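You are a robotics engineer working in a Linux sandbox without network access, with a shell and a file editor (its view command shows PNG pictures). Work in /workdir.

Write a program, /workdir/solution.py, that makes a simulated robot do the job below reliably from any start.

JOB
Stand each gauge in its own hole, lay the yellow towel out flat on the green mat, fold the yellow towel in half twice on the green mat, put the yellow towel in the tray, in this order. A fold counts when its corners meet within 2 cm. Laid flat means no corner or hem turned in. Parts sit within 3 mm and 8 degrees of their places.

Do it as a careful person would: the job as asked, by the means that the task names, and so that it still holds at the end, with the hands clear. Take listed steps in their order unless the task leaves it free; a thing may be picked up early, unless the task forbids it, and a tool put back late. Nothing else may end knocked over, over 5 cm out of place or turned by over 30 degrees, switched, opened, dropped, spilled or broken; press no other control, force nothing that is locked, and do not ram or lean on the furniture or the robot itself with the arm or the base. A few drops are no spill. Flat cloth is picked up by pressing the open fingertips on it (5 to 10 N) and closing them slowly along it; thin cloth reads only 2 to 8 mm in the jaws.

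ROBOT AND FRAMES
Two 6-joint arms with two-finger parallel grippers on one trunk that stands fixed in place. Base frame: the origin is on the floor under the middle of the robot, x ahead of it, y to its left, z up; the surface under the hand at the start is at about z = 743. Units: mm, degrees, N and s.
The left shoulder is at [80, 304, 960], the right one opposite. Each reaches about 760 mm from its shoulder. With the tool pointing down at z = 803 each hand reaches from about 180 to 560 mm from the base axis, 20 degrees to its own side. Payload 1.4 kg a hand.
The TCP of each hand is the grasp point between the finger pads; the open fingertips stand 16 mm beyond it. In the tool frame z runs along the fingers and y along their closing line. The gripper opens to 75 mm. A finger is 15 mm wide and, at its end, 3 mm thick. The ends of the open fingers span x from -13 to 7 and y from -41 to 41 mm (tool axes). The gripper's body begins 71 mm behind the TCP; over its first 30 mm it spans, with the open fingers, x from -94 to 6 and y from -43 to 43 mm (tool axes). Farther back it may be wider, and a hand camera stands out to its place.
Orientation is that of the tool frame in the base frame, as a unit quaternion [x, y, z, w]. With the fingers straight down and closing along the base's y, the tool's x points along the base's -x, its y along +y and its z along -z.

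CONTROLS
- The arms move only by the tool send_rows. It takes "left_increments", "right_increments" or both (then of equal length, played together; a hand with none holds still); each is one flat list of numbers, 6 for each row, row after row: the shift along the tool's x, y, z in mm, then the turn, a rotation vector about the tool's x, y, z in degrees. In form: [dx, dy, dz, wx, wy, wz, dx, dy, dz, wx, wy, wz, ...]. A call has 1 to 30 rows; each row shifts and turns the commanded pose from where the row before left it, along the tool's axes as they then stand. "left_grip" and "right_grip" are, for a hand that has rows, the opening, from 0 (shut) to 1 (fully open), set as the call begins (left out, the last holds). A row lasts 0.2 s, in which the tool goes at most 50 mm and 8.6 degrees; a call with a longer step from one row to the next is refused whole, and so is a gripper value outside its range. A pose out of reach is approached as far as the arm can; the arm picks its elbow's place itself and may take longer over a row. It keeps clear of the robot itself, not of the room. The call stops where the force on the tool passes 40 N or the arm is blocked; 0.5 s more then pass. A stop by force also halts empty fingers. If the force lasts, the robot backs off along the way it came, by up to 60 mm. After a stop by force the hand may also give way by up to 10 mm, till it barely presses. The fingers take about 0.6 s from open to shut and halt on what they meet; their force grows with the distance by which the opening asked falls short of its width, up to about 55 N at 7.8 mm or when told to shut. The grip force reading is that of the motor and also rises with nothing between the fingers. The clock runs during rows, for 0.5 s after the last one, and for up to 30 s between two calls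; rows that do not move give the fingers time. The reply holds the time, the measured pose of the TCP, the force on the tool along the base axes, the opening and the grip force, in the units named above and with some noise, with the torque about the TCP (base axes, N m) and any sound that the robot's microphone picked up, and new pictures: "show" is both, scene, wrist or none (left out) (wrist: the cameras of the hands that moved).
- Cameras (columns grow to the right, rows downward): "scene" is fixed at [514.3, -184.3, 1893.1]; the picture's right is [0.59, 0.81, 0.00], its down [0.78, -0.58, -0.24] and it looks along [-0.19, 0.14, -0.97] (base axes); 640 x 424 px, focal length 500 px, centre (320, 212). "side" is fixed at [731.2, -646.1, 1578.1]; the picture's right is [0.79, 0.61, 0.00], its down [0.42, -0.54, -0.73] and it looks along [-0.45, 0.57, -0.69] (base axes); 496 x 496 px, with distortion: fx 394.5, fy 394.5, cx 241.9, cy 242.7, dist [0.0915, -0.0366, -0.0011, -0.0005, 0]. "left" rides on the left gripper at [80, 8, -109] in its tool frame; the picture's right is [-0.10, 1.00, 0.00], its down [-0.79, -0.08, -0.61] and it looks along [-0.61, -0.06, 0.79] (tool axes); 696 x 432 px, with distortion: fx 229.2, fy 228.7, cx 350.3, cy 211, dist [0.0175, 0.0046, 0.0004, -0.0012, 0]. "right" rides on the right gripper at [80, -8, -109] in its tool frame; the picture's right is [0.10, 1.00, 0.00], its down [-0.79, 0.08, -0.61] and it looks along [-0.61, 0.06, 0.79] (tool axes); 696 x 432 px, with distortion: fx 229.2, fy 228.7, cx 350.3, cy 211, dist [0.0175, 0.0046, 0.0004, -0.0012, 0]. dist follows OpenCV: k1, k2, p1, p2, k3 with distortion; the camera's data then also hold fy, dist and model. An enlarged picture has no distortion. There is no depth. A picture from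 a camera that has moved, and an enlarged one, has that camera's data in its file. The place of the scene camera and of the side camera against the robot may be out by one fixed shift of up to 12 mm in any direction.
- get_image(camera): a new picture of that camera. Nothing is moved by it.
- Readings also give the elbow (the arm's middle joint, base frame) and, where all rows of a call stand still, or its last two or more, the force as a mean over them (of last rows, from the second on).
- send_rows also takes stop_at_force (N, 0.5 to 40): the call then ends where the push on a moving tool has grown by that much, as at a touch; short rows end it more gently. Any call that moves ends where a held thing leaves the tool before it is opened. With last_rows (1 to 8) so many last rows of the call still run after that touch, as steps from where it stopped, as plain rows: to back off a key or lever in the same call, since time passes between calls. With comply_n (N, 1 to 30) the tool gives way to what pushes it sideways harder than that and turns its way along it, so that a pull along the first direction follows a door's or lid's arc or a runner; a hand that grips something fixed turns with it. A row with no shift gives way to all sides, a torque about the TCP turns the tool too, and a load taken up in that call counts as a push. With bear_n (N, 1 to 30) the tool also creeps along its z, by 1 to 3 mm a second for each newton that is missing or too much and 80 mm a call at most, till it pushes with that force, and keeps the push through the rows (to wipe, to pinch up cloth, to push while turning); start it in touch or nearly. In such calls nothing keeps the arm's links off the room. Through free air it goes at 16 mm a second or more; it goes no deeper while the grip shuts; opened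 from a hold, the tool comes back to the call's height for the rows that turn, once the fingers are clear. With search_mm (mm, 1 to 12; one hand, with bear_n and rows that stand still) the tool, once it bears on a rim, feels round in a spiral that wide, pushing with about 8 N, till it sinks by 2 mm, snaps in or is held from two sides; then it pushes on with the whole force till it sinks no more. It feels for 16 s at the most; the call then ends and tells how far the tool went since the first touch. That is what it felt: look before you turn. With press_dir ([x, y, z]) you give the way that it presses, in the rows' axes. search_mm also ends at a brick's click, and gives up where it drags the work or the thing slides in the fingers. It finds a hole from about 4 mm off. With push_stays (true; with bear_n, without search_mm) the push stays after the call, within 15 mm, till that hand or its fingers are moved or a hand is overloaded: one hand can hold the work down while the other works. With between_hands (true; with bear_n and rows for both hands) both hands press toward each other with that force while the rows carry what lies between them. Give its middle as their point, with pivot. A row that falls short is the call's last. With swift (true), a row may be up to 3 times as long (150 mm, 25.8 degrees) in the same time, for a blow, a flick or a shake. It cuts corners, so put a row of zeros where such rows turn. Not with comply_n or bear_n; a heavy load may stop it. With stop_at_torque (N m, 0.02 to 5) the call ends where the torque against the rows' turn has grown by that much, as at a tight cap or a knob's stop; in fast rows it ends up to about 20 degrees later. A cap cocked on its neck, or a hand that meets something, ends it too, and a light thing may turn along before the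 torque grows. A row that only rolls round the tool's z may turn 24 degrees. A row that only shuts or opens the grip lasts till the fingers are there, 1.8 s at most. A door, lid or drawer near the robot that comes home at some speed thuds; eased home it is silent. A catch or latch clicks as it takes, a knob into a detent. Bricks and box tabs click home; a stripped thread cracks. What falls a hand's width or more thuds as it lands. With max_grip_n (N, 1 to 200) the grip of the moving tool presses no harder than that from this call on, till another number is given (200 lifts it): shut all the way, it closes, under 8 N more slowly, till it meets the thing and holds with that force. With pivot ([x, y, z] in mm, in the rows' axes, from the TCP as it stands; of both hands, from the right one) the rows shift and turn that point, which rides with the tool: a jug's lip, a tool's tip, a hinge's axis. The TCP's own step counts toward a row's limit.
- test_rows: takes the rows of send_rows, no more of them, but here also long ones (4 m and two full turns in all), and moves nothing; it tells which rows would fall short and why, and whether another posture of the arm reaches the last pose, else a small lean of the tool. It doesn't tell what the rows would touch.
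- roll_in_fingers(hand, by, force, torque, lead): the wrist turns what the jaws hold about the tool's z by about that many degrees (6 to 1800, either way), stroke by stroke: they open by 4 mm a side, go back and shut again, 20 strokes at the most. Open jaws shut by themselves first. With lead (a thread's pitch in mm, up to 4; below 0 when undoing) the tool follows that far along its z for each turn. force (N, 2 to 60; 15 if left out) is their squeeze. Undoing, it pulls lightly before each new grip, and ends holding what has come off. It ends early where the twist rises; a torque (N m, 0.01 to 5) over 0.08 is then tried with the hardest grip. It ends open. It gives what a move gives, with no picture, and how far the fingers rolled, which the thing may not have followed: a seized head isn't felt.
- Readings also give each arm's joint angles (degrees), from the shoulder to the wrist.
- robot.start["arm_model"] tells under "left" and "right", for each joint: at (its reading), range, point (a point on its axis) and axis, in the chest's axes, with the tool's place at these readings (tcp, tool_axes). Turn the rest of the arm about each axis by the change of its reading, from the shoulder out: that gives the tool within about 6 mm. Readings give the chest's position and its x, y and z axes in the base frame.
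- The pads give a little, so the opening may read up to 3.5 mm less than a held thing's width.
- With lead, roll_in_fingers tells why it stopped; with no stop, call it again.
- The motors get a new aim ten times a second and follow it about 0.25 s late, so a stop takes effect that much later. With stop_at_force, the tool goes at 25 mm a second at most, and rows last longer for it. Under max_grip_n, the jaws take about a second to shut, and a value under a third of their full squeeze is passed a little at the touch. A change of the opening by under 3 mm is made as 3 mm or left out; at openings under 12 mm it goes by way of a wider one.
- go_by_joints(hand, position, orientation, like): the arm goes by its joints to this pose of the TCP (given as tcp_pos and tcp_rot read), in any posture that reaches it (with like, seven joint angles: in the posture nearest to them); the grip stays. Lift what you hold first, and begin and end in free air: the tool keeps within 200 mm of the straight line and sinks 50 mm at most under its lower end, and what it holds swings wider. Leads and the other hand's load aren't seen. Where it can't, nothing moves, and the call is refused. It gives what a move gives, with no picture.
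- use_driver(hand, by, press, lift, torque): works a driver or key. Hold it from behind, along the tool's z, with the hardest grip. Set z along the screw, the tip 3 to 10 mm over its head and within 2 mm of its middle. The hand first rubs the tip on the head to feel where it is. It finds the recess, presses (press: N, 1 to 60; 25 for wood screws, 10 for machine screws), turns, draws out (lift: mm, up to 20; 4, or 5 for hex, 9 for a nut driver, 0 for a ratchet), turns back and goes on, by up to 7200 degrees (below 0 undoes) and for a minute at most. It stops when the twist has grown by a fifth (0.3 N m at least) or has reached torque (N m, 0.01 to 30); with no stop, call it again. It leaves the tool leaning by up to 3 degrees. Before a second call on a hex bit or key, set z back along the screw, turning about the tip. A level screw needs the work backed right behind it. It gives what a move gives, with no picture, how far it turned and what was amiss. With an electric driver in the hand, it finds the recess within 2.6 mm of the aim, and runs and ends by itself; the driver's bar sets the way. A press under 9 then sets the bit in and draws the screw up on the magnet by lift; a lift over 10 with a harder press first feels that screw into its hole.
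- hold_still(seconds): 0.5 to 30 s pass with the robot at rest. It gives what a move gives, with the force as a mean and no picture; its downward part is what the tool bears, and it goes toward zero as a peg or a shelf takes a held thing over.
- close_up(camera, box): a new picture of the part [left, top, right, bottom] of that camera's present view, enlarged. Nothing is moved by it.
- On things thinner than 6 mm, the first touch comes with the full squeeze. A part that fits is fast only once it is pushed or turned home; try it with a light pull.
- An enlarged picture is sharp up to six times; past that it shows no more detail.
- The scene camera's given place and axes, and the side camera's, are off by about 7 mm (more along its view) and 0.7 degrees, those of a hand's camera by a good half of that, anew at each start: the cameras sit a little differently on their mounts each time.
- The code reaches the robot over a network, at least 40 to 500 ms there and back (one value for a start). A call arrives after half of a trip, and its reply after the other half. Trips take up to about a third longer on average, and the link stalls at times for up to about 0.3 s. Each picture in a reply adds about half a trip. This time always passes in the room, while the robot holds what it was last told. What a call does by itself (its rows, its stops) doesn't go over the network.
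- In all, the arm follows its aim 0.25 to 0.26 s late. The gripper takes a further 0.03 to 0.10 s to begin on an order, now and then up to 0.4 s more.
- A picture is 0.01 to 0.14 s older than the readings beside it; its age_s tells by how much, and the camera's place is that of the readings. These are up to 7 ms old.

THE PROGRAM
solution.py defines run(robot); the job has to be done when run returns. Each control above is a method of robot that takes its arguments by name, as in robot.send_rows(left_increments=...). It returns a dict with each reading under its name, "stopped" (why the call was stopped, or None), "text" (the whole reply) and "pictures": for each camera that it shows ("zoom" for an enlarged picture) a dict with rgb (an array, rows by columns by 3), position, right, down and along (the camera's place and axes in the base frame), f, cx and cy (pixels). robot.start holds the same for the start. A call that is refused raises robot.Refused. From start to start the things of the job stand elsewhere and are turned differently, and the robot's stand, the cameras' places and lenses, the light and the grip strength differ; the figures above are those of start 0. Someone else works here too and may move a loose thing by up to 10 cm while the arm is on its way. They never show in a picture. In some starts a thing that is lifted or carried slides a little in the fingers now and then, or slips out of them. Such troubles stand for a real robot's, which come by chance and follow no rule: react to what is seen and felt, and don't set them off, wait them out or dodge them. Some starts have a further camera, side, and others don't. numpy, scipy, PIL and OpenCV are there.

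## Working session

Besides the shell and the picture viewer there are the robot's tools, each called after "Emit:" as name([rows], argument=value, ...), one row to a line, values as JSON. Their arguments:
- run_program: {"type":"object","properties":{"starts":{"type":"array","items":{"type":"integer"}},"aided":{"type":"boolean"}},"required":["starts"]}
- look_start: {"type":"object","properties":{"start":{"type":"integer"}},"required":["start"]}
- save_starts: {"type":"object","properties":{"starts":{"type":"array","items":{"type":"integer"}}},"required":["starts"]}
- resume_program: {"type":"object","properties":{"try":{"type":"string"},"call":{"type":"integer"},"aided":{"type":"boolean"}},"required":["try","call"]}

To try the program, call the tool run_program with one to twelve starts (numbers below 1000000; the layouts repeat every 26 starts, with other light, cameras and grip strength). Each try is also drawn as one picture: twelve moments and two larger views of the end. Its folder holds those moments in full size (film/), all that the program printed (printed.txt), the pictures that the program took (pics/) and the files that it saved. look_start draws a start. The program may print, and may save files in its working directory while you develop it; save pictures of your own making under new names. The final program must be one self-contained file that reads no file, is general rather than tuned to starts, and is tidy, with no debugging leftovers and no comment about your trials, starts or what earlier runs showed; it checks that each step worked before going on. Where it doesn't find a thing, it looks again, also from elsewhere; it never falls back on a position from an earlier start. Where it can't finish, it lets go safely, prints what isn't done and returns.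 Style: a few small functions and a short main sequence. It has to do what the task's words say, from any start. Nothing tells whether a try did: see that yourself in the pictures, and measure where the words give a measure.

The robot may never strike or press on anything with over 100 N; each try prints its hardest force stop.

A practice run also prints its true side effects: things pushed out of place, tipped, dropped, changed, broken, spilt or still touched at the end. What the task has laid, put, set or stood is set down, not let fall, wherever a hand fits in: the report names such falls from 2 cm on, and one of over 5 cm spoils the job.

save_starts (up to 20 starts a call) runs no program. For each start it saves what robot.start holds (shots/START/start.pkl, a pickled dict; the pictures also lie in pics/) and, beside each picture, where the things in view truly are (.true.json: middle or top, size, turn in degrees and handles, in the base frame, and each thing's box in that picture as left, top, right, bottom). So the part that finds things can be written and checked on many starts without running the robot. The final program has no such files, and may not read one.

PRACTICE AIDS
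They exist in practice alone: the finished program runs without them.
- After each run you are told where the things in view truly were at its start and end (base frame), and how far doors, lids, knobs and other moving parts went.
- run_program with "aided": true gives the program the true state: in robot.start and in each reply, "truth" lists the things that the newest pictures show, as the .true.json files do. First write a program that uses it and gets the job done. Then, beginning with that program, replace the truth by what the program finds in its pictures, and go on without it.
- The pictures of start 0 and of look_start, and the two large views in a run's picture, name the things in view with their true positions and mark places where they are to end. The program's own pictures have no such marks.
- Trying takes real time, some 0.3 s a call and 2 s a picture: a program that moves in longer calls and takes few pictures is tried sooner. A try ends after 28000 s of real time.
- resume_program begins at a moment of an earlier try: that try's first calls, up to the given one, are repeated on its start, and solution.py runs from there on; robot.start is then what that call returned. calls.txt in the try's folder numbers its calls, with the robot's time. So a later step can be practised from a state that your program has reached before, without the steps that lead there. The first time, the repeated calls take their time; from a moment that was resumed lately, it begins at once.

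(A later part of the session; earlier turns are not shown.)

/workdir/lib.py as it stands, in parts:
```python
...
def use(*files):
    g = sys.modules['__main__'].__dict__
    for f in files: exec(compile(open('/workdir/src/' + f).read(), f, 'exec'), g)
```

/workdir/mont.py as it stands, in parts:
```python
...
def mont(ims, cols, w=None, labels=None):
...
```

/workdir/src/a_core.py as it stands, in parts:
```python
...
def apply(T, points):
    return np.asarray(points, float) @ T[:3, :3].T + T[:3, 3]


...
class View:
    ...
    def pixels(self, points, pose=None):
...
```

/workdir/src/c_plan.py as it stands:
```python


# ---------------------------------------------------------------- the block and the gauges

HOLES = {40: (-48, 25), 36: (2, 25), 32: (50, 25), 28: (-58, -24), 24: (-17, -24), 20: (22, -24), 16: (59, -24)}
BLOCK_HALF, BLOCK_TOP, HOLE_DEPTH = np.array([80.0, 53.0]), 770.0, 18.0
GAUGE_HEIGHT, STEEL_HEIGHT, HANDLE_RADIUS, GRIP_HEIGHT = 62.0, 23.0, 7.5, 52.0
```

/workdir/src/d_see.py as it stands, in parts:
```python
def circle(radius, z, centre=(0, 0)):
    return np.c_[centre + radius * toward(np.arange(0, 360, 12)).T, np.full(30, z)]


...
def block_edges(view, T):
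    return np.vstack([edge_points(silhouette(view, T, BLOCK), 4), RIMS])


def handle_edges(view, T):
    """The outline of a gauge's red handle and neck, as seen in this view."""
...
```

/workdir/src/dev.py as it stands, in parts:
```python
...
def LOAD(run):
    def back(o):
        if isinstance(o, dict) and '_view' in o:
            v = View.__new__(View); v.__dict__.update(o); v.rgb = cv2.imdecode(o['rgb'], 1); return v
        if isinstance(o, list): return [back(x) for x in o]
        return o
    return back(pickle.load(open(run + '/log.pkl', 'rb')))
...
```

Emit:
run_program(starts=[7,3,2,11,0,20,4,14], aided=true)

```text
start 7: the program ran to its end; ended at 567 s after 406 calls; force stops 3, the hardest at 40 N; side effects: none; picture: runs/023_start7/film.png
truly, at the start (base frame, mm): oak block middle [613.0, 405.0, 755.0], turned 13.0 degrees; sixteen millimetre gauge middle [356.0, 399.0, 771.0], turned 4.0 degrees; twenty millimetre gauge middle [457.0, 529.0, 771.0], turned -146.0 degrees; twenty-four millimetre gauge middle [474.0, 462.0, 771.0], turned 29.0 degrees; twenty-eight millimetre gauge middle [400.0, 371.0, 771.0], turned 151.0 degrees; thirty-two millimetre gauge middle [360.0, 500.0, 771.0], turned -91.0 degrees; thirty-six millimetre gauge middle [525.0, 589.0, 771.0], turned 156.0 degrees; forty millimetre gauge middle [330.0, 564.0, 771.0], turned -46.0 degrees; yellow towel middle [376.0, -97.0, 762.0], its own corners [[378.0, -144.0, 744.0], [473.0, -140.0, 744.0], [461.0, -54.0, 744.0], [324.0, 23.0, 744.0]], 31% lying open; green mat top [555.0, 50.0, 743.0], turned -90.0 degrees; tray top [470.0, -335.0, 744.0], turned -90.0 degrees
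truly, at the end (base frame, mm): oak block middle [611.0, 404.0, 755.0], turned 13.0 degrees; sixteen millimetre gauge middle [674.0, 394.0, 783.0], turned -130.0 degrees; twenty millimetre gauge middle [637.0, 386.0, 783.0], turned -166.0 degrees; twenty-four millimetre gauge middle [599.0, 377.0, 783.0], turned 19.0 degrees; twenty-eight millimetre gauge middle [559.0, 368.0, 783.0], turned 153.0 degrees; thirty-two millimetre gauge middle [654.0, 440.0, 783.0], turned -118.0 degrees; thirty-six millimetre gauge middle [607.0, 429.0, 783.0], turned 135.0 degrees; forty millimetre gauge middle [558.0, 418.0, 783.0], turned -87.0 degrees; yellow towel middle [376.0, -98.0, 762.0], its own corners [[378.0, -144.0, 744.0], [473.0, -141.0, 744.0], [462.0, -55.0, 744.0], [328.0, 22.0, 744.0]], 31% lying open; green mat top [555.0, 50.0, 743.0], turned -90.0 degrees; tray top [470.0, -335.0, 744.0], turned -90.0 degrees; tray middle [470.0, -335.0, 755.0], turned -90.0 degrees
[17 23s] calib [556.9  50.6   0.1] 0.68 5 5
[44 60s] astray left [ 9.6 73.6 25.  45.1 -1.1  2.3] [ 0.1  2.  -2.7  1.6  0.  -0. ]
[49 65s] astray left [10.  80.2 10.9 52.7 -1.3  1.9] [ 0.1 -5.2 11.9 -4.7 -0.3 -0. ]
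[52 68s] STOPPED stopped in row 4 (left hand): the force on the tool passed its limit at 40 N (the readings are from after the stop); the commanded pose is now the measured one
[52 68s] TROUBLE stopped in row 4 (left hand): the force on the tool passed its limit a
[91 128s] astray left [ -43.1   72.    83.9   84.    57.6 -112.5] [-0.2 -4.2 -0.9  1.5  0.  -0.2]
[119 168s] astray left [-12.7  27.3 138.9 -28.5  -0.9 -22.8] [-0.2 -2.1  0.5  2.7  0.2  0.1]
[122 171s] astray left [-12.8  28.  139.5 -29.9  -1.  -22.8] [-0.4 -2.7  0.1  3.5 -0.1  0.1]
[125 174s] astray left [-13.2  27.9 139.9 -30.5  -1.  -22.7] [-0.1 -2.7  0.3  3.   0.2  0.1]
[128 177s] astray left [-13.2  27.9 140.1 -30.8  -1.1 -22.8] [-0.1 -2.6  0.1  3.2  0.1  0.1]
[130 179s] STOPPED stopped in row 1 (left hand): the force on the tool passed its limit at 40 N (the readings are from after the stop); the commanded pose is now the measured one
[130 179s] TROUBLE the fingers missed gauge 16
[158 212s] astray left [-12.8  27.8 138.6 -29.3  -1.2 -22.8] [-0.1 -2.2  0.4  3.2 -0.1  0.1]
[161 215s] astray left [-13.1  28.5 139.3 -30.8  -1.2 -22.7] [-0.  -2.9  0.5  3.2  0.   0. ]
[164 218s] astray left [-13.1  28.5 139.3 -30.8  -1.2 -22.7] [ 0.2 -2.8  0.5  3.   0.   0. ]
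[167 222s] astray left [-13.2  28.4 139.4 -31.1  -1.  -22.3] [ 0.1 -2.9  0.3  3.6  0.1 -0.2]
[169 223s] STOPPED stopped in row 1 (left hand): the force on the tool passed its limit at 40 N (the readings are from after the stop); the commanded pose is now the measured one
[169 223s] TROUBLE the fingers missed gauge 16
[197 256s] astray left [-13.1  28.4 137.6 -29.1  -0.8 -22.1] [-0.2 -2.1  0.2  3.1  0.1 -0.1]
[200 259s] astray left [-13.3  29.  138.2 -30.6  -0.6 -21.8] [-0.3 -2.6  0.5  2.7 -0.1 -0.2]
[203 262s] astray left [-13.8  29.  138.6 -31.   -0.2 -21.2] [ 0.1 -2.6  0.   3.4  0.5 -0.1]
[206 265s] astray left [-13.8  29.  138.6 -31.   -0.2 -21.2] [ 0.1 -2.7  0.1  3.3  0.2 -0.2]
[393 557s] TROUBLE gauge 16 is no longer where it was seen
[406 563s] DONE
real 775 cpu 45

start 3: the program ran to its end; ended at 525 s after 338 calls; force stops 0; side effects: none; picture: runs/023_start3/film.png
truly, at the start (base frame, mm): oak block middle [616.0, 358.0, 755.0], turned 92.0 degrees; sixteen millimetre gauge middle [417.0, 350.0, 771.0], turned -143.0 degrees; twenty millimetre gauge middle [561.0, 243.0, 771.0], turned -93.0 degrees; twenty-four millimetre gauge middle [347.0, 432.0, 771.0], turned 70.0 degrees; twenty-eight millimetre gauge middle [328.0, 344.0, 771.0], turned -174.0 degrees; thirty-two millimetre gauge middle [521.0, 384.0, 771.0], turned 3.0 degrees; thirty-six millimetre gauge middle [467.0, 312.0, 771.0], turned 82.0 degrees; forty millimetre gauge middle [436.0, 418.0, 771.0], turned -166.0 degrees; yellow towel middle [382.0, -214.0, 761.0], its own corners [[383.0, -276.0, 744.0], [398.0, -371.0, 772.0], [406.0, -157.0, 744.0], [267.0, -136.0, 741.0]], 29% lying open; green mat top [555.0, -50.0, 743.0], turned -90.0 degrees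; tray top [470.0, -435.0, 744.0], turned -90.0 degrees; tray middle [470.0, -435.0, 755.0], turned -90.0 degrees
truly, at the end (base frame, mm): oak block middle [616.0, 358.0, 755.0], turned 92.0 degrees; sixteen millimetre gauge middle [638.0, 417.0, 783.0], turned -154.0 degrees; twenty millimetre gauge middle [387.0, 112.0, 774.0], turned -104.0 degrees; twenty-four millimetre gauge middle [347.0, 432.0, 771.0], turned 70.0 degrees; twenty-eight millimetre gauge middle [328.0, 344.0, 771.0], turned -174.0 degrees; thirty-two millimetre gauge middle [521.0, 384.0, 771.0], turned 3.0 degrees; thirty-six millimetre gauge middle [467.0, 312.0, 771.0], turned 82.0 degrees; forty millimetre gauge middle [436.0, 418.0, 771.0], turned -166.0 degrees; yellow towel middle [382.0, -214.0, 761.0], its own corners [[383.0, -276.0, 744.0], [398.0, -371.0, 772.0], [406.0, -157.0, 744.0], [267.0, -136.0, 741.0]], 29% lying open; green mat top [555.0, -50.0, 743.0], turned -90.0 degrees; tray top [470.0, -435.0, 744.0], turned -90.0 degrees; tray middle [470.0, -435.0, 755.0], turned -90.0 degrees
[17 26s] calib [556.4 -49.8   0.2] 0.65 5 5
[70 113s] TROUBLE the block is no longer where it was seen
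[90 147s] TROUBLE gauge 20 is no longer where it was seen
[118 187s] TROUBLE the block is no longer where it was seen
[148 238s] TROUBLE the block is no longer where it was seen
[180 290s] TROUBLE the block is no longer where it was seen
[212 342s] TROUBLE the block is no longer where it was seen
[232 375s] TROUBLE gauge 20 is no longer where it was seen
[248 396s] TROUBLE gauge 20 is no longer where it was seen
[264 418s] TROUBLE gauge 20 is no longer where it was seen
[292 457s] TROUBLE the block is no longer where it was seen
[312 490s] TROUBLE gauge 20 is no longer where it was seen
[334 521s] STOPPED stopped in row 3 (left hand): the held thing left the tool; the commanded pose is now the measured one
[334 521s] TROUBLE stopped in row 3 (left hand): the held thing left the tool; the comman
[338 525s] FAILED not all the gauges stand in their holes
real 684 cpu 46

start 2: the program ran to its end; ended at 951 s after 707 calls; force stops 0; side effects: none; picture: runs/023_start2/film.png
truly, at the start (base frame, mm): oak block middle [581.0, 369.0, 755.0], turned -156.0 degrees; sixteen millimetre gauge middle [350.0, 355.0, 771.0], turned 38.0 degrees; twenty millimetre gauge middle [329.0, 451.0, 771.0], turned -106.0 degrees; twenty-four millimetre gauge middle [220.0, 215.0, 771.0], turned -139.0 degrees; twenty-eight millimetre gauge middle [395.0, 324.0, 771.0], turned 86.0 degrees; thirty-two millimetre gauge middle [464.0, 227.0, 771.0], turned -171.0 degrees; thirty-six millimetre gauge middle [335.0, 245.0, 771.0], turned -96.0 degrees; forty millimetre gauge middle [241.0, 318.0, 771.0], turned -150.0 degrees; yellow towel middle [306.0, -195.0, 762.0], its own corners [[308.0, -246.0, 744.0], [375.0, -261.0, 777.0], [420.0, -151.0, 744.0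], [208.0, -70.0, 744.0]], 33% lying open; green mat top [455.0, -100.0, 743.0], turned -90.0 degrees; tray top [370.0, -485.0, 744.0], turned -90.0 degrees
truly, at the end (base frame, mm): oak block middle [581.0, 369.0, 755.0], turned -156.0 degrees; sixteen millimetre gauge middle [413.0, 51.0, 774.0], turned 39.0 degrees; twenty millimetre gauge middle [551.0, 382.0, 783.0], turned -123.0 degrees; twenty-four millimetre gauge middle [587.0, 398.0, 783.0], turned -168.0 degrees; twenty-eight millimetre gauge middle [624.0, 414.0, 783.0], turned 95.0 degrees; thirty-two millimetre gauge middle [545.0, 326.0, 783.0], turned -162.0 degrees; thirty-six millimetre gauge middle [589.0, 346.0, 783.0], turned -76.0 degrees; forty millimetre gauge middle [635.0, 366.0, 783.0], turned 130.0 degrees; yellow towel middle [306.0, -195.0, 762.0], its own corners [[308.0, -246.0, 744.0], [375.0, -261.0, 777.0], [420.0, -151.0, 744.0], [208.0, -70.0, 744.0]], 33% lying open; green mat top [455.0, -100.0, 743.0], turned -90.0 degrees; tray top [370.0, -485.0, 744.0], turned -90.0 degrees; tray middle [370.0, -485.0, 755.0], turned -90.0 degrees
[17 20s] calib [ 455.5 -100.1    0.3] 0.73 4 4
[196 298s] astray left [15.  61.5 28.6 73.5 -2.5 -3.2] [-0.1  2.  -3.9  2.3 -0.1  0. ]
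[201 304s] astray left [18.3 61.8 28.1 73.7 -2.5 -3.1] [ 0.  -1.5  3.2 -1.8  0.1  0.1]
[226 338s] astray left [15.  61.5 28.6 73.5 -2.6 -3.3] [-0.2  2.3 -4.7  2.8  0.1  0. ]
[328 473s] astray left [14.6 64.7 22.2 81.7 -2.1 -3.5] [-0.   1.6 -3.1  1.9  0.   0. ]
[366 520s] astray left [15.7 61.6 28.5 73.5 -2.5 -3. ] [ 0.   1.5 -2.7  1.6  0.2 -0. ]
[408 577s] TROUBLE the fingers missed gauge 20
[494 678s] TROUBLE the fingers missed gauge 20
[511 694s] astray left [15.3 61.5 28.6 73.5 -2.5 -3.2] [ 0.1  1.7 -3.8  1.9 -0.2  0.2]
[550 748s] TROUBLE the fingers missed gauge 16
[707 951s] FAILED not all the gauges stand in their holes
real 1374 cpu 112

start 11: the program ran to its end; ended at 823 s after 523 calls; force stops 0; side effects: none; picture: runs/023_start11/film.png
truly, at the start (base frame, mm): oak block middle [524.0, 312.0, 755.0], turned -88.0 degrees; sixteen millimetre gauge middle [284.0, 328.0, 771.0], turned -32.0 degrees; twenty millimetre gauge middle [440.0, 390.0, 771.0], turned 6.0 degrees; twenty-four millimetre gauge middle [329.0, 330.0, 771.0], turned 0.0 degrees; twenty-eight millimetre gauge middle [270.0, 435.0, 771.0], turned -152.0 degrees; thirty-two millimetre gauge middle [649.0, 260.0, 771.0], turned 96.0 degrees; thirty-six millimetre gauge middle [583.0, 442.0, 771.0], turned -82.0 degrees; forty millimetre gauge middle [353.0, 250.0, 771.0], turned 29.0 degrees; yellow towel middle [303.0, -206.0, 764.0], its own corners [[284.0, -252.0, 744.0], [342.0, -322.0, 784.0], [300.0, -280.0, 792.0], [248.0, -70.0, 744.0]], 23% lying open; green mat top [505.0, -50.0, 743.0], turned -90.0 degrees; tray top [420.0, -435.0, 744.0], turned -90.0 degrees
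truly, at the end (base frame, mm): oak block middle [524.0, 312.0, 755.0], turned -88.0 degrees; sixteen millimetre gauge middle [502.0, 253.0, 783.0], turned -82.0 degrees; twenty millimetre gauge middle [501.0, 290.0, 783.0], turned 45.0 degrees; twenty-four millimetre gauge middle [334.0, 489.0, 771.0], turned 21.0 degrees; twenty-eight millimetre gauge middle [498.0, 369.0, 783.0], turned 158.0 degrees; thirty-two millimetre gauge middle [550.0, 263.0, 783.0], turned 97.0 degrees; thirty-six millimetre gauge middle [549.0, 311.0, 783.0], turned -102.0 degrees; forty millimetre gauge middle [547.0, 361.0, 783.0], turned 49.0 degrees; yellow towel middle [303.0, -206.0, 764.0], its own corners [[284.0, -252.0, 744.0], [342.0, -322.0, 784.0], [300.0, -280.0, 792.0], [248.0, -70.0, 744.0]], 23% lying open; green mat top [505.0, -50.0, 743.0], turned -90.0 degrees; tray top [420.0, -435.0, 744.0], turned -90.0 degrees; tray middle [420.0, -435.0, 755.0], turned -90.0 degrees
[17 26s] calib [508.3 -50.8   0.4] 0.64 5 5
[157 285s] TROUBLE the block is no longer where it was seen
[188 330s] TROUBLE the block is no longer where it was seen
[219 376s] TROUBLE the block is no longer where it was seen
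[251 422s] TROUBLE the block is no longer where it was seen
[284 470s] TROUBLE the block is no longer where it was seen
[319 521s] TROUBLE the block is no longer where it was seen
[353 569s] TROUBLE the block is no longer where it was seen
[385 615s] TROUBLE the block is no longer where it was seen
[418 663s] TROUBLE the block is no longer where it was seen
[451 712s] TROUBLE the block is no longer where it was seen
[484 761s] TROUBLE the block is no longer where it was seen
[516 808s] TROUBLE the block is no longer where it was seen
[523 823s] FAILED not all the gauges stand in their holes
real 1107 cpu 68

start 0: the program ran to its end; ended at 355 s after 325 calls; force stops 0; side effects: none; picture: runs/023_start0/film.png
truly, at the start (base frame, mm): oak block middle [548.0, 361.0, 755.0], turned 20.0 degrees; sixteen millimetre gauge middle [419.0, 350.0, 771.0], turned -100.0 degrees; twenty millimetre gauge middle [217.0, 445.0, 771.0], turned -179.0 degrees; twenty-four millimetre gauge middle [217.0, 301.0, 771.0], turned 148.0 degrees; twenty-eight millimetre gauge middle [251.0, 512.0, 771.0], turned 42.0 degrees; thirty-two millimetre gauge middle [412.0, 299.0, 771.0], turned -82.0 degrees; thirty-six millimetre gauge middle [451.0, 498.0, 771.0], turned 126.0 degrees; forty millimetre gauge middle [282.0, 368.0, 771.0], turned -151.0 degrees; yellow towel middle [333.0, -134.0, 763.0], its own corners [[322.0, -191.0, 744.0], [372.0, -224.0, 790.0], [435.0, -115.0, 744.0], [260.0, -10.0, 744.0]], 29% lying open; green mat top [455.0, 0.0, 743.0], turned -90.0 degrees; tray top [370.0, -385.0, 744.0], turned -90.0 degrees
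truly, at the end (base frame, mm): oak block middle [548.0, 361.0, 755.0], turned 20.0 degrees; sixteen millimetre gauge middle [611.0, 359.0, 783.0], turned -103.0 degrees; twenty millimetre gauge middle [577.0, 346.0, 783.0], turned 75.0 degrees; twenty-four millimetre gauge middle [371.0, 156.0, 774.0], turned -172.0 degrees; twenty-eight millimetre gauge middle [251.0, 512.0, 771.0], turned 42.0 degrees; thirty-two millimetre gauge middle [585.0, 402.0, 783.0], turned -72.0 degrees; thirty-six millimetre gauge middle [540.0, 385.0, 783.0], turned 106.0 degrees; forty millimetre gauge middle [282.0, 368.0, 771.0], turned -151.0 degrees; yellow towel middle [333.0, -134.0, 763.0], its own corners [[322.0, -191.0, 744.0], [372.0, -224.0, 790.0], [435.0, -115.0, 744.0], [260.0, -10.0, 744.0]], 29% lying open; green mat top [455.0, 0.0, 743.0], turned -90.0 degrees; tray top [370.0, -385.0, 744.0], turned -90.0 degrees; tray middle [370.0, -385.0, 755.0], turned -90.0 degrees
[17 22s] calib [456.    0.1   0.1] 0.71 5 5
[135 198s] TROUBLE the fingers missed gauge 16
[156 216s] TROUBLE the fingers missed gauge 16
[177 234s] TROUBLE the fingers missed gauge 20
[198 252s] TROUBLE the fingers missed gauge 20
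[221 272s] TROUBLE the fingers missed gauge 20
[242 290s] TROUBLE the fingers missed gauge 16
[258 303s] TROUBLE gauge 36 is no longer where it was seen
[274 315s] TROUBLE gauge 36 is no longer where it was seen
[290 328s] TROUBLE gauge 36 is no longer where it was seen
[306 340s] TROUBLE gauge 36 is no longer where it was seen
[322 353s] TROUBLE gauge 36 is no longer where it was seen
[325 355s] FAILED not all the gauges stand in their holes
real 542 cpu 47

start 20: the program ran to its end; ended at 69 s after 45 calls; force stops 0; side effects: pg is still touched; picture: runs/023_start20/film.png
truly, at the start (base frame, mm): oak block middle [712.0, 334.0, 755.0], turned 16.0 degrees; sixteen millimetre gauge middle [353.0, 384.0, 771.0], turned 157.0 degrees; twenty millimetre gauge middle [357.0, 318.0, 771.0], turned 133.0 degrees; twenty-four millimetre gauge middle [567.0, 433.0, 771.0], turned -64.0 degrees; twenty-eight millimetre gauge middle [503.0, 395.0, 771.0], turned -7.0 degrees; thirty-two millimetre gauge middle [360.0, 442.0, 771.0], turned -31.0 degrees; thirty-six millimetre gauge middle [410.0, 261.0, 771.0], turned 115.0 degrees; forty millimetre gauge middle [487.0, 273.0, 771.0], turned -135.0 degrees; yellow towel middle [409.0, -160.0, 763.0], its own corners [[421.0, -202.0, 744.0], [522.0, -185.0, 744.0], [536.0, -138.0, 744.0], [307.0, -67.0, 744.0]], 29% lying open; green mat top [555.0, -50.0, 743.0], turned -90.0 degrees; tray top [470.0, -435.0, 744.0], turned -90.0 degrees
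truly, at the end (base frame, mm): oak block middle [712.0, 334.0, 755.0], turned 16.0 degrees; sixteen millimetre gauge middle [304.0, 156.0, 795.0], turned 145.0 degrees; twenty millimetre gauge middle [357.0, 318.0, 771.0], turned 133.0 degrees; twenty-four millimetre gauge middle [567.0, 433.0, 771.0], turned -64.0 degrees; twenty-eight millimetre gauge middle [503.0, 395.0, 771.0], turned -7.0 degrees; thirty-two millimetre gauge middle [360.0, 442.0, 771.0], turned -31.0 degrees; thirty-six millimetre gauge middle [410.0, 261.0, 771.0], turned 115.0 degrees; forty millimetre gauge middle [487.0, 273.0, 771.0], turned -135.0 degrees; yellow towel middle [409.0, -160.0, 763.0], its own corners [[421.0, -202.0, 744.0], [522.0, -185.0, 744.0], [536.0, -138.0, 744.0], [307.0, -67.0, 744.0]], 29% lying open; green mat top [555.0, -50.0, 743.0], turned -90.0 degrees; tray top [470.0, -435.0, 744.0], turned -90.0 degrees; tray middle [470.0, -435.0, 755.0], turned -90.0 degrees
[17 24s] calib [557.9 -49.6   0.1] 0.66 5 5
[40 59s] astray left [ 2.7 75.2 28.1 21.9 -2.7  0.2] [ 0.1  5.1 -1.7  3.3 -0.1 -0. ]
[41 59s] TROUBLE the block is no longer where it was seen
[45 69s] STOPPED stopped in row 23 (left hand): the arm was blocked (hand on the robot's body); the commanded pose is now the measured one
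[45 69s] FAILED stopped in row 23 (left hand): the arm was blocked (hand on the robot's body); the commanded pose is now the measured one
real 91 cpu 5

start 4: the program ran to its end; ended at 430 s after 405 calls; force stops 2, the hardest at 40 N; side effects: none; picture: runs/023_start4/film.png
truly, at the start (base frame, mm): oak block middle [679.0, 353.0, 755.0], turned 178.0 degrees; sixteen millimetre gauge middle [439.0, 467.0, 771.0], turned 74.0 degrees; twenty millimetre gauge middle [564.0, 293.0, 771.0], turned 139.0 degrees; twenty-four millimetre gauge middle [562.0, 474.0, 771.0], turned -24.0 degrees; twenty-eight millimetre gauge middle [441.0, 277.0, 771.0], turned -48.0 degrees; thirty-two millimetre gauge middle [380.0, 414.0, 771.0], turned -161.0 degrees; thirty-six millimetre gauge middle [448.0, 389.0, 771.0], turned 69.0 degrees; forty millimetre gauge middle [522.0, 356.0, 771.0], turned -177.0 degrees; yellow towel middle [391.0, -194.0, 760.0], its own corners [[364.0, -223.0, 744.0], [447.0, -329.0, 769.0], [454.0, -222.0, 744.0], [340.0, -50.0, 744.0]], 31% lying open; green mat top [555.0, -50.0, 743.0], turned -90.0 degrees; tray top [470.0, -435.0, 744.0], turned -90.0 degrees; tray middle [470.0, -435.0, 755.0], turned -90.0 degrees
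truly, at the end (base frame, mm): oak block middle [676.0, 352.0, 755.0], turned 178.0 degrees; sixteen millimetre gauge middle [439.0, 467.0, 771.0], turned 74.0 degrees; twenty millimetre gauge middle [564.0, 293.0, 771.0], turned 139.0 degrees; twenty-four millimetre gauge middle [572.0, 543.0, 750.0], turned -2.0 degrees; twenty-eight millimetre gauge middle [735.0, 374.0, 783.0], turned -39.0 degrees; thirty-two millimetre gauge middle [380.0, 414.0, 771.0], turned -161.0 degrees; thirty-six millimetre gauge middle [448.0, 389.0, 771.0], turned 69.0 degrees; forty millimetre gauge middle [723.0, 326.0, 783.0], turned 173.0 degrees; yellow towel middle [391.0, -194.0, 760.0], its own corners [[364.0, -223.0, 744.0], [447.0, -329.0, 769.0], [454.0, -222.0, 744.0], [340.0, -50.0, 744.0]], 31% lying open; green mat top [555.0, -50.0, 743.0], turned -90.0 degrees; tray top [470.0, -435.0, 744.0], turned -90.0 degrees; tray middle [470.0, -435.0, 755.0], turned -90.0 degrees
[17 21s] calib [555.6 -50.9  -0.1] 0.7 5 5
[77 107s] STOPPED stopped in row 5 (left hand): the held thing left the tool; the commanded pose is now the measured one
[77 107s] TROUBLE stopped in row 5 (left hand): the held thing left the tool; the comman
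[104 133s] TROUBLE gauge 24 is no longer where it was seen
[130 158s] TROUBLE gauge 24 is no longer where it was seen
[156 184s] TROUBLE gauge 24 is no longer where it was seen
[189 218s] TROUBLE gauge 40 is no longer where it was seen
[220 247s] STOPPED stopped in row 3 (left hand): the force on the tool passed its limit at 40 N (the readings are from after the stop); the commanded pose is now the measured one
[220 247s] TROUBLE stopped in row 3 (left hand): the force on the tool passed its limit a
[247 273s] TROUBLE gauge 28 is no longer where it was seen
[279 300s] astray left [10.4 52.9 44.1 63.2 -2.2 -1. ] [-0.  -0.4  0.5 -2.7 -0.   0.1]
[288 311s] TROUBLE gauge 40 is no longer where it was seen
[319 340s] STOPPED stopped in row 5 (left hand): the force on the tool passed its limit at 40 N (the readings are from after the stop); the commanded pose is now the measured one
[319 340s] TROUBLE stopped in row 5 (left hand): the force on the tool passed its limit a
[346 369s] TROUBLE gauge 24 is no longer where it was seen
[372 397s] TROUBLE gauge 24 is no longer where it was seen
[402 428s] TROUBLE gauge 24 is no longer where it was seen
[405 430s] FAILED not all the gauges stand in their holes
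real 652 cpu 59

start 14: the program ran to its end; ended at 352 s after 215 calls; force stops 0; side effects: none; picture: runs/023_start14/film.png
truly, at the start (base frame, mm): oak block middle [480.0, 310.0, 755.0], turned -90.0 degrees; sixteen millimetre gauge middle [331.0, 239.0, 771.0], turned 147.0 degrees; twenty millimetre gauge middle [354.0, 301.0, 771.0], turned -41.0 degrees; twenty-four millimetre gauge middle [447.0, 463.0, 771.0], turned -56.0 degrees; twenty-eight millimetre gauge middle [229.0, 248.0, 771.0], turned -18.0 degrees; thirty-two millimetre gauge middle [360.0, 461.0, 771.0], turned -87.0 degrees; thirty-six millimetre gauge middle [217.0, 347.0, 771.0], turned -41.0 degrees; forty millimetre gauge middle [287.0, 422.0, 771.0], turned 168.0 degrees; yellow towel middle [275.0, -215.0, 760.0], its own corners [[267.0, -260.0, 744.0], [363.0, -304.0, 771.0], [371.0, -223.0, 744.0], [193.0, -87.0, 743.0]], 30% lying open; green mat top [455.0, -50.0, 743.0], turned -90.0 degrees; tray top [370.0, -435.0, 744.0], turned -90.0 degrees
truly, at the end (base frame, mm): oak block middle [480.0, 310.0, 755.0], turned -90.0 degrees; sixteen millimetre gauge middle [456.0, 251.0, 783.0], turned 156.0 degrees; twenty millimetre gauge middle [456.0, 287.0, 783.0], turned 29.0 degrees; twenty-four millimetre gauge middle [456.0, 327.0, 783.0], turned -111.0 degrees; twenty-eight millimetre gauge middle [456.0, 367.0, 783.0], turned 113.0 degrees; thirty-two millimetre gauge middle [505.0, 260.0, 783.0], turned -119.0 degrees; thirty-six millimetre gauge middle [505.0, 308.0, 783.0], turned -129.0 degrees; forty millimetre gauge middle [504.0, 358.0, 783.0], turned 129.0 degrees; yellow towel middle [275.0, -215.0, 760.0], its own corners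 [[267.0, -260.0, 744.0], [363.0, -304.0, 771.0], [371.0, -223.0, 744.0], [193.0, -87.0, 743.0]], 30% lying open; green mat top [455.0, -50.0, 743.0], turned -90.0 degrees; tray top [370.0, -435.0, 744.0], turned -90.0 degrees; tray middle [370.0, -435.0, 755.0], turned -90.0 degrees
[17 24s] calib [456.4 -50.3  -0.3] 0.77 5 5
[215 352s] DONE
real 458 cpu 27
```

```bash
cd /workdir; sed -n 1,48p runs/023_start3/out.txt | cut -c1-190; echo; grep -n -A8 "GAUGE 24" runs/023_start11/out.txt | head -12 | cut -c1-190
```

```text
[23 36s] block 0.91 [615.4 360.9 768.7] 91.88 err [-0.6  2.9 -1.3] -0.1
[24 36s] gauge 28 0.78 0.88 [325.1 348.1 748.1] err [-1.7  3.   0. ] tilt 0
[25 36s] gauge 24 0.81 0.91 [343.7 434.3 746.5] err [-1.9  3.3  0. ] tilt 0
[26 36s] gauge 16 0.92 0.92 [411.6 354.  748.5] err [-1.7  2.9  0. ] tilt 0
[27 36s] gauge 40 0.9 0.93 [431.8 421.  746.4] err [-1.   3.6  0. ] tilt 0
[28 36s] gauge 36 0.92 0.88 [461.8 316.8 746.1] err [-1.6  3.4  0. ] tilt 0
[29 36s] gauge 32 0.87 0.88 [515.5 387.5 746.2] err [-0.8  3.5  0. ] tilt 0
[30 36s] gauge 28 0.49 0.38 [553.5 248.9 741.3] err [226.6 -95.7   0. ] tilt 0
[33 45s] gauge 20 0.94 0.92 [557.5 248.5 744.1] err [-0.9  3.4  0. ] tilt 0
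[33 45s] SURVEY [16, 20, 24, 28, 32, 36, 40] loose [28, 24, 16, 40, 36, 32, 20] askew []
[33 45s] worth 8.96 9.2 tilt 45.0 1
[33 45s] GAUGE 16
[36 52s] over 0.89 err [-0.1  2.5 -0. ] tilt 0 0.86
[38 55s]  around 0.86 err [-0.   1.9 -0.7] tilt 0 off [-1.  -0.9 -3.1]
[40 58s]  around 0.87 err [ 0.2  1.5 -0.4] tilt 0 off [ 0.1 -0.8 -1.4]
[41 59s]  width 13.7
[44 65s]   both 1.0 0.65 foot [-1.5 -1.4 48.6] lean [0.4 0.4] true [-3.3 -0.5 49. ] tilt 2 moved [ 0.4 -0.4 -0.6]
[46 68s]   both 1.0 0.64 foot [-12.6   0.5  18. ] lean [11.9 -0.7] true [-13.4   0.8  18.7] tilt 12 moved [-0.4 -0.7 -0.3]
[48 71s]   both 1.0 0.65 foot [-10.9   0.3   2.5] lean [12.3 -0.8] true [-12.6   0.7   3.7] tilt 13 moved [ 0.4 -0.4 -0.6]
[50 73s]   both 1.0 0.66 foot [-10.8   0.1   1.9] lean [12.  -0.9] true [-12.5   0.7   3.7] tilt 13 moved [ 0.4 -0.4 -0.6]
[52 76s]   both 1.0 0.62 foot [-10.7   0.1   7. ] lean [11.6 -0.9] true [-12.2   0.7   8.6] tilt 12 moved [ 0.1 -0.4 -0.5]
[55 88s] RESULT 16 depth 20.61 true 18.0 looks 3
[57 91s] worth 5.64 5.64 tilt 58.0 -1
[57 91s] GAUGE 20
[60 96s] over 0.93 err [ 3.  -0.7 -0. ] tilt 0 0.85
[62 99s]  around 0.94 err [ 3.1 -0.3  0.2] tilt 0 off [2.1 0.3 0.3]
[63 101s]  width 13.9
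[66 107s]   both 0.68 0.77 foot [ 4.4  1.6 49.2] lean [-0.3 -0.2] true [ 2.5  2.3 49. ] tilt 0 moved [-0.2  0.1 -0.1]
[68 110s]   both 0.76 0.88 foot [-9.5  2.4 21.1] lean [-10.8  -0.9] true [-13.1   3.1  19.6] tilt 11 moved [ 0.1  0.  -0.1]
[70 113s]   both 0.23 0.81 foot [ 5.6 16.6  2.6] lean [-10.6  -0.4] true [-9.   2.5  1.5] tilt 10 moved [-0.1  0.1 -0.1]
[70 113s] TROUBLE the block is no longer where it was seen 13.9 {'name': 'twenty millimetre gauge', 'centre': [628.0, 371.0, 802.0], 'size': [20.0, 20.0, 62.0], 'yaw': -33.0, 'tilt': 10, 'fo
[75 126s] aside [-0.8  0.6 -0.5] {'name': 'twenty millimetre gauge', 'centre': [385.0, 113.0, 774.0], 'size': [20.0, 20.0, 62.0], 'yaw': -113.0, 'tilt': 0, 'foot_top_z': [743.0, 805.0]}
[80 134s] block 0.87 [614.9 361.5 768.6] 92.0 err [-1.1  3.5 -1.4] 0.0
[81 134s] gauge 20 0.75 0.93 [381.7 120.4 745.8] err [-1.4  2.3 -3. ] tilt 0
[82 134s] gauge 28 0.77 0.87 [324.8 347.7 747. ] err [-2.2  2.8  0. ] tilt 0
[83 134s] gauge 24 0.82 0.92 [343.1 434.1 746.8] err [-2.5  3.1  0. ] tilt 0
[84 134s] gauge 40 0.91 0.93 [431.  420.9 746.7] err [-1.7  3.6  0. ] tilt 0
[85 134s] gauge 36 0.94 0.89 [461.1 316.9 746.8] err [-1.9  3.3  0. ] tilt 0
[86 134s] gauge 32 0.88 0.89 [514.3 387.5 746.9] err [-1.4  3.5  0. ] tilt 0
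[87 134s] gauge 16 0.95 0.89 [641.  421.1 747.8] err [-1.3  4.5 -1. ] tilt 0
[87 134s] SURVEY [16, 20, 24, 28, 32, 36, 40] loose [20, 28, 24, 40, 36, 32] askew []
[87 134s] worth 5.64 5.64 tilt 58.0 -1
[87 134s] GAUGE 20
[90 147s] over 0.57 err [ 1.8 -3.6 -3. ] tilt 0 0.37
[90 147s] TROUBLE gauge 20 is no longer where it was seen 42.0 {'name': 'twenty millimetre gauge', 'centre': [385.0, 113.0, 774.0], 'size': [20.0, 20.0, 62.0], 'yaw': -113.0, 'tilt': 0, 'foo
[96 155s] block 0.87 [614.7 361.  768.7] 91.97 err [-1.3  3.  -1.3] -0.0
[97 155s] gauge 20 0.75 0.93 [381.3 120.2 746. ] err [-1.7  1.9 -3. ] tilt 0
[98 155s] gauge 28 0.74 0.88 [324.3 347.6 747.8] err [-2.5  2.5  0. ] tilt 0

69:[146 266s] GAUGE 24
70-[149 272s] over 0.89 err [ 1.5 -0.4 -0. ] tilt 0 0.91
71-[151 275s]  around 1.0 err [ 1.1 -0.4 -0.3] tilt 0 off [-0.3  0.3 -1.3]
72-[152 276s]  width 14.1
73-[155 282s]   both 0.65 0.88 foot [ 0.4 -1.1 52.7] lean [-0.  -0.7] true [ 2.3 -1.8 52. ] tilt 1 moved [-0.2  0.2  0.5]
74-[157 285s]   both 0.36 0.97 foot [-8.2  1.9 19.4] lean [ 9.2 -0.6] true [-11.3   0.7  19.4] tilt 9 moved [-0.7  0.   1.1]
75-[157 285s] TROUBLE the block is no longer where it was seen 14.1 {'name': 'twenty-four millimetre gauge', 'centre': [498.0, 322.0, 820.0], 'size': [24.0, 24.0, 62.0], 'yaw': 70.0, 'tilt':
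76-[162 297s] aside [-1.3 -1.3  0.2] {'name': 'twenty-four millimetre gauge', 'centre': [338.0, 492.0, 771.0], 'size': [24.0, 24.0, 62.0], 'yaw': 20.0, 'tilt': 1, 'foot_top_z': [740.0, 802.0
77-[167 302s] block 0.45 [525.8 312.7 776.6] -87.74 err [1.8 0.7 6.6] 0.3
--
88:[177 311s] GAUGE 24
89-[180 317s] over 0.89 err [ 0.2  4.2 -0. ] tilt 0 0.9
```

```bash
cd /workdir; cat > show2.py <<'E'
from lib import *
use('a_core.py','b_calib.py','c_plan.py','d_see.py','dev.py')
from mont import mont
out,cols,w=sys.argv[1],int(sys.argv[2]),int(sys.argv[3])
ims=[];lab=[]
for spec in sys.argv[4:]:
    run,calls=spec.split(':'); L=LOAD('runs/'+run)
    for c in calls.split(','):
        for tag,t,th,T in L:
            if t.split()[0]==c and any(isinstance(v,View) for v in th):
                v=[v for v in th if isinstance(v,View)][0]; im=v.rgb[:,:,::-1].copy()
                poses=[x for x in th if isinstance(x,np.ndarray) and x.shape==(4,4)]
                if tag in('both','block'):
                    for p in v.pixels(apply(poses[0],block_edges(v,poses[0])[:,:3])): cv2.circle(im,tuple(np.int32(p)),1,(255,0,0),-1)
                if tag in('both','over','around','gauge','fallen'):
                    for p in v.pixels(apply(poses[-1],handle_edges(v,poses[-1])[:,:3])): cv2.circle(im,tuple(np.int32(p)),1,(0,255,0),-1)
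                ims.append(im);lab.append('%s %s %s'%(run[9:],tag,t)); break
cv2.imwrite(out,mont(ims,cols,w,lab))
E
python3 show2.py v/a.png 3 520 023_start3:68,70,90 023_start11:155,157,167
```

```text
(no output)
```

View /workdir/v/a.png

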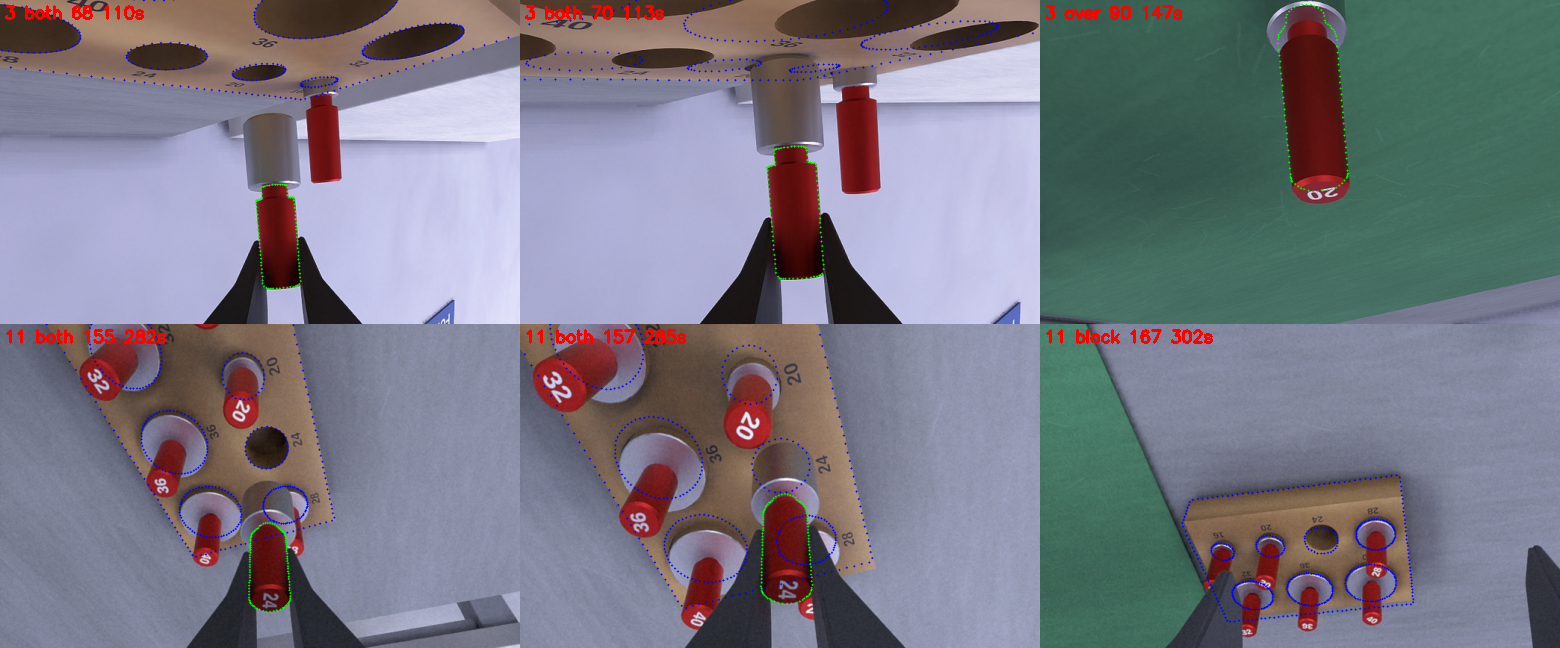

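```bash
cd /workdir; grep -v "^\[[0-9]* [0-9]*s\] gauge" runs/023_start0/out.txt | sed -n '38,80p' | cut -c1-170; grep "gauge" runs/023_start0/out.txt | grep -E "^\[1[1-3][0-9] " | cut -c1-130
```

```text
[99 146s]   both 0.98 0.9 foot [-6.6  1.2  9.4] lean [7.6 0. ] true [-8.2  1.6  9.3] tilt 8 moved [0.  0.1 0.1]
[102 157s] RESULT 36 depth 17.6 true 18.0 looks 2
[104 159s] worth -12.1 9.87 tilt 0.0 1
[104 159s] righting [np.float64(-10.6), np.float64(-19.7), np.float64(-17.6), np.float64(-16.8), np.float64(-23.3), np.float64(-19.4), np.float64(9.2), np.float64(8.9), n
[107 165s] over 1.0 err [-1.9 -0.5 -0. ] tilt 0 0.9
[109 168s]  around 0.91 err [-0.3 -0.7  0.2] tilt 0 off [ 1.4 -0.6 -1. ]
[110 169s]  width 13.9
[115 179s] aside [ 1.5 -0.4 -1. ] {'name': 'twenty-four millimetre gauge', 'centre': [371.0, 156.0, 774.0], 'size': [24.0, 24.0, 62.0], 'yaw': -172.0, 'tilt': 1, 'foot_to
[120 185s] block 0.48 [550.4 363.  762.1] 20.3 err [ 2.4  2.  -7.9] 0.3
[127 185s] SURVEY [16, 20, 24, 28, 32, 36, 40] loose [16, 28, 24, 40, 36, 20, 32] askew [16, 36, 20, 32]
[127 185s] righting [np.float64(-8.1), np.float64(9.7), np.float64(8.1), np.float64(4.9), np.float64(4.7), np.float64(-2.4), np.float64(-6.2), np.float64(-11.3), np.float
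[130 192s] over 0.85 err [-15.    3.4  18. ] tilt 0 0.87
[132 195s]  around 0.71 err [-18.2   4.6  13.2] tilt 0 off [-4.4 -0.3 -6.1]
[134 196s]  around 0.82 err [-18.    4.7  13.6] tilt 0 off [-0.8  0.3  2.9]
[135 198s]  width 0.0
[135 198s] TROUBLE the fingers missed gauge 16 0.0 {'name': 'sixteen millimetre gauge', 'centre': [612.0, 359.0, 783.0], 'size': [16.0, 16.0, 62.0], 'yaw': -99.0, 'tilt':
[141 203s] block 0.49 [550.6 362.9 762.3] 20.25 err [ 2.6  1.9 -7.7] 0.2
[148 203s] SURVEY [16, 20, 24, 28, 32, 36, 40] loose [16, 28, 24, 40, 36, 20, 32] askew [16, 36, 20, 32]
[148 203s] righting [np.float64(-8.1), np.float64(9.7), np.float64(7.9), np.float64(4.9), np.float64(4.7), np.float64(-1.9), np.float64(-6.3), np.float64(-11.4), np.float
[151 210s] over 0.85 err [-14.8   3.2  18. ] tilt 0 0.87
[153 213s]  around 0.67 err [-17.9   5.   13. ] tilt 0 off [-2.6  1.1 -4.4]
[155 215s]  around 0.84 err [-17.1   7.8  13.3] tilt 0 off [-1.1  0.5  1.5]
[156 216s]  width 0.0
[156 216s] TROUBLE the fingers missed gauge 16 0.0 {'name': 'sixteen millimetre gauge', 'centre': [612.0, 359.0, 783.0], 'size': [16.0, 16.0, 62.0], 'yaw': -100.0, 'tilt'
[162 221s] block 0.51 [550.7 362.9 762.3] 20.23 err [ 2.7  1.9 -7.7] 0.2
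[169 221s] SURVEY [16, 20, 24, 28, 32, 36, 40] loose [20, 28, 24, 40, 36, 32, 16] askew [20, 36, 32, 16]
[169 221s] righting [np.float64(5.0), np.float64(9.9), np.float64(9.9), np.float64(9.9), np.float64(9.7), np.float64(9.5), np.float64(3.0), np.float64(0.5), np.float64(-1
[172 228s] over 0.6 err [-21.   -0.7  18. ] tilt 0 0.81
[174 231s]  around 0.53 err [-22.3  -0.8  14. ] tilt 0 off [-2.1 -0.3 -5.1]
[176 233s]  around 0.45 err [-22.3  -0.8  14. ] tilt 0 off [-1.3 -1.7 -1.2]
[177 234s]  width 0.0
[177 234s] TROUBLE the fingers missed gauge 20 0.0 {'name': 'twenty millimetre gauge', 'centre': [577.0, 347.0, 783.0], 'size': [20.0, 20.0, 62.0], 'yaw': 74.0, 'tilt': 0
[183 239s] block 0.52 [552.1 360.5 763.3] 20.28 err [ 4.1 -0.5 -6.7] 0.3
[190 239s] SURVEY [16, 20, 24, 28, 32, 36, 40] loose [20, 28, 24, 40, 36, 32, 16] askew [20, 36, 32, 16]
[190 239s] righting [np.float64(4.9), np.float64(9.9), np.float64(9.9), np.float64(9.9), np.float64(9.7), np.float64(9.4), np.float64(3.0), np.float64(0.5), np.float64(-1
[193 246s] over 0.73 err [-14.5  -0.2  18. ] tilt 0 0.89
[195 249s]  around 0.56 err [-18.   -1.9  12.8] tilt 0 off [-4.7 -2.1 -6.6]
[197 251s]  around 0.65 err [-17.8  -2.2  13.2] tilt 0 off [0.8 0.3 1.3]
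[198 252s]  width 0.0
[198 252s] TROUBLE the fingers missed gauge 20 0.0 {'name': 'twenty millimetre gauge', 'centre': [577.0, 346.0, 783.0], 'size': [20.0, 20.0, 62.0], 'yaw': 75.0, 'tilt': 2
[204 258s] block 0.5 [551.9 360.7 763.3] 20.16 err [ 3.9 -0.3 -6.7] 0.2
[211 258s] SURVEY [16, 20, 24, 28, 32, 36, 40] loose [28, 24, 40, 20, 36, 16, 32] askew [20, 36, 16, 32]
[211 258s] righting [np.float64(6.1), np.float64(9.9), np.float64(9.9), np.float64(9.9), np.float64(9.7), np.float64(9.4), np.float64(4.3), np.float64(1.8), np.float64(-0
[115 179s] aside [ 1.5 -0.4 -1. ] {'name': 'twenty-four millimetre gauge', 'centre': [371.0, 156.0, 774.0], 'size': [24.0, 24.0, 6
[121 185s] gauge 16 0.88 0.88 [612.4 361.6 746. ] err [-31.6   8.4  18. ] tilt 0
[122 185s] gauge 28 0.91 0.9 [246.3 512.7 749.5] err [-2.6  2.9  0. ] tilt 0
[123 185s] gauge 24 0.93 0.95 [364.1 164.1 746.6] err [-2.9  2.4 -3. ] tilt 0
[124 185s] gauge 40 0.98 0.94 [275.1 373.3 751.9] err [-3.2  2.8  0. ] tilt 0
[125 185s] gauge 36 1.0 0.86 [539.6 388.6 748.5] err [-25.3   7.   18. ] tilt 0
[126 185s] gauge 20 0.99 0.88 [581.7 348.1 743.6] err [-28.8   9.6  18. ] tilt 0
[127 185s] gauge 32 1.0 0.85 [587.5 404.9 746. ] err [-28.5   5.4  18. ] tilt 0
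[135 198s] TROUBLE the fingers missed gauge 16 0.0 {'name': 'sixteen millimetre gauge', 'centre': [612.0, 359.0, 783.0], 'size': [
```

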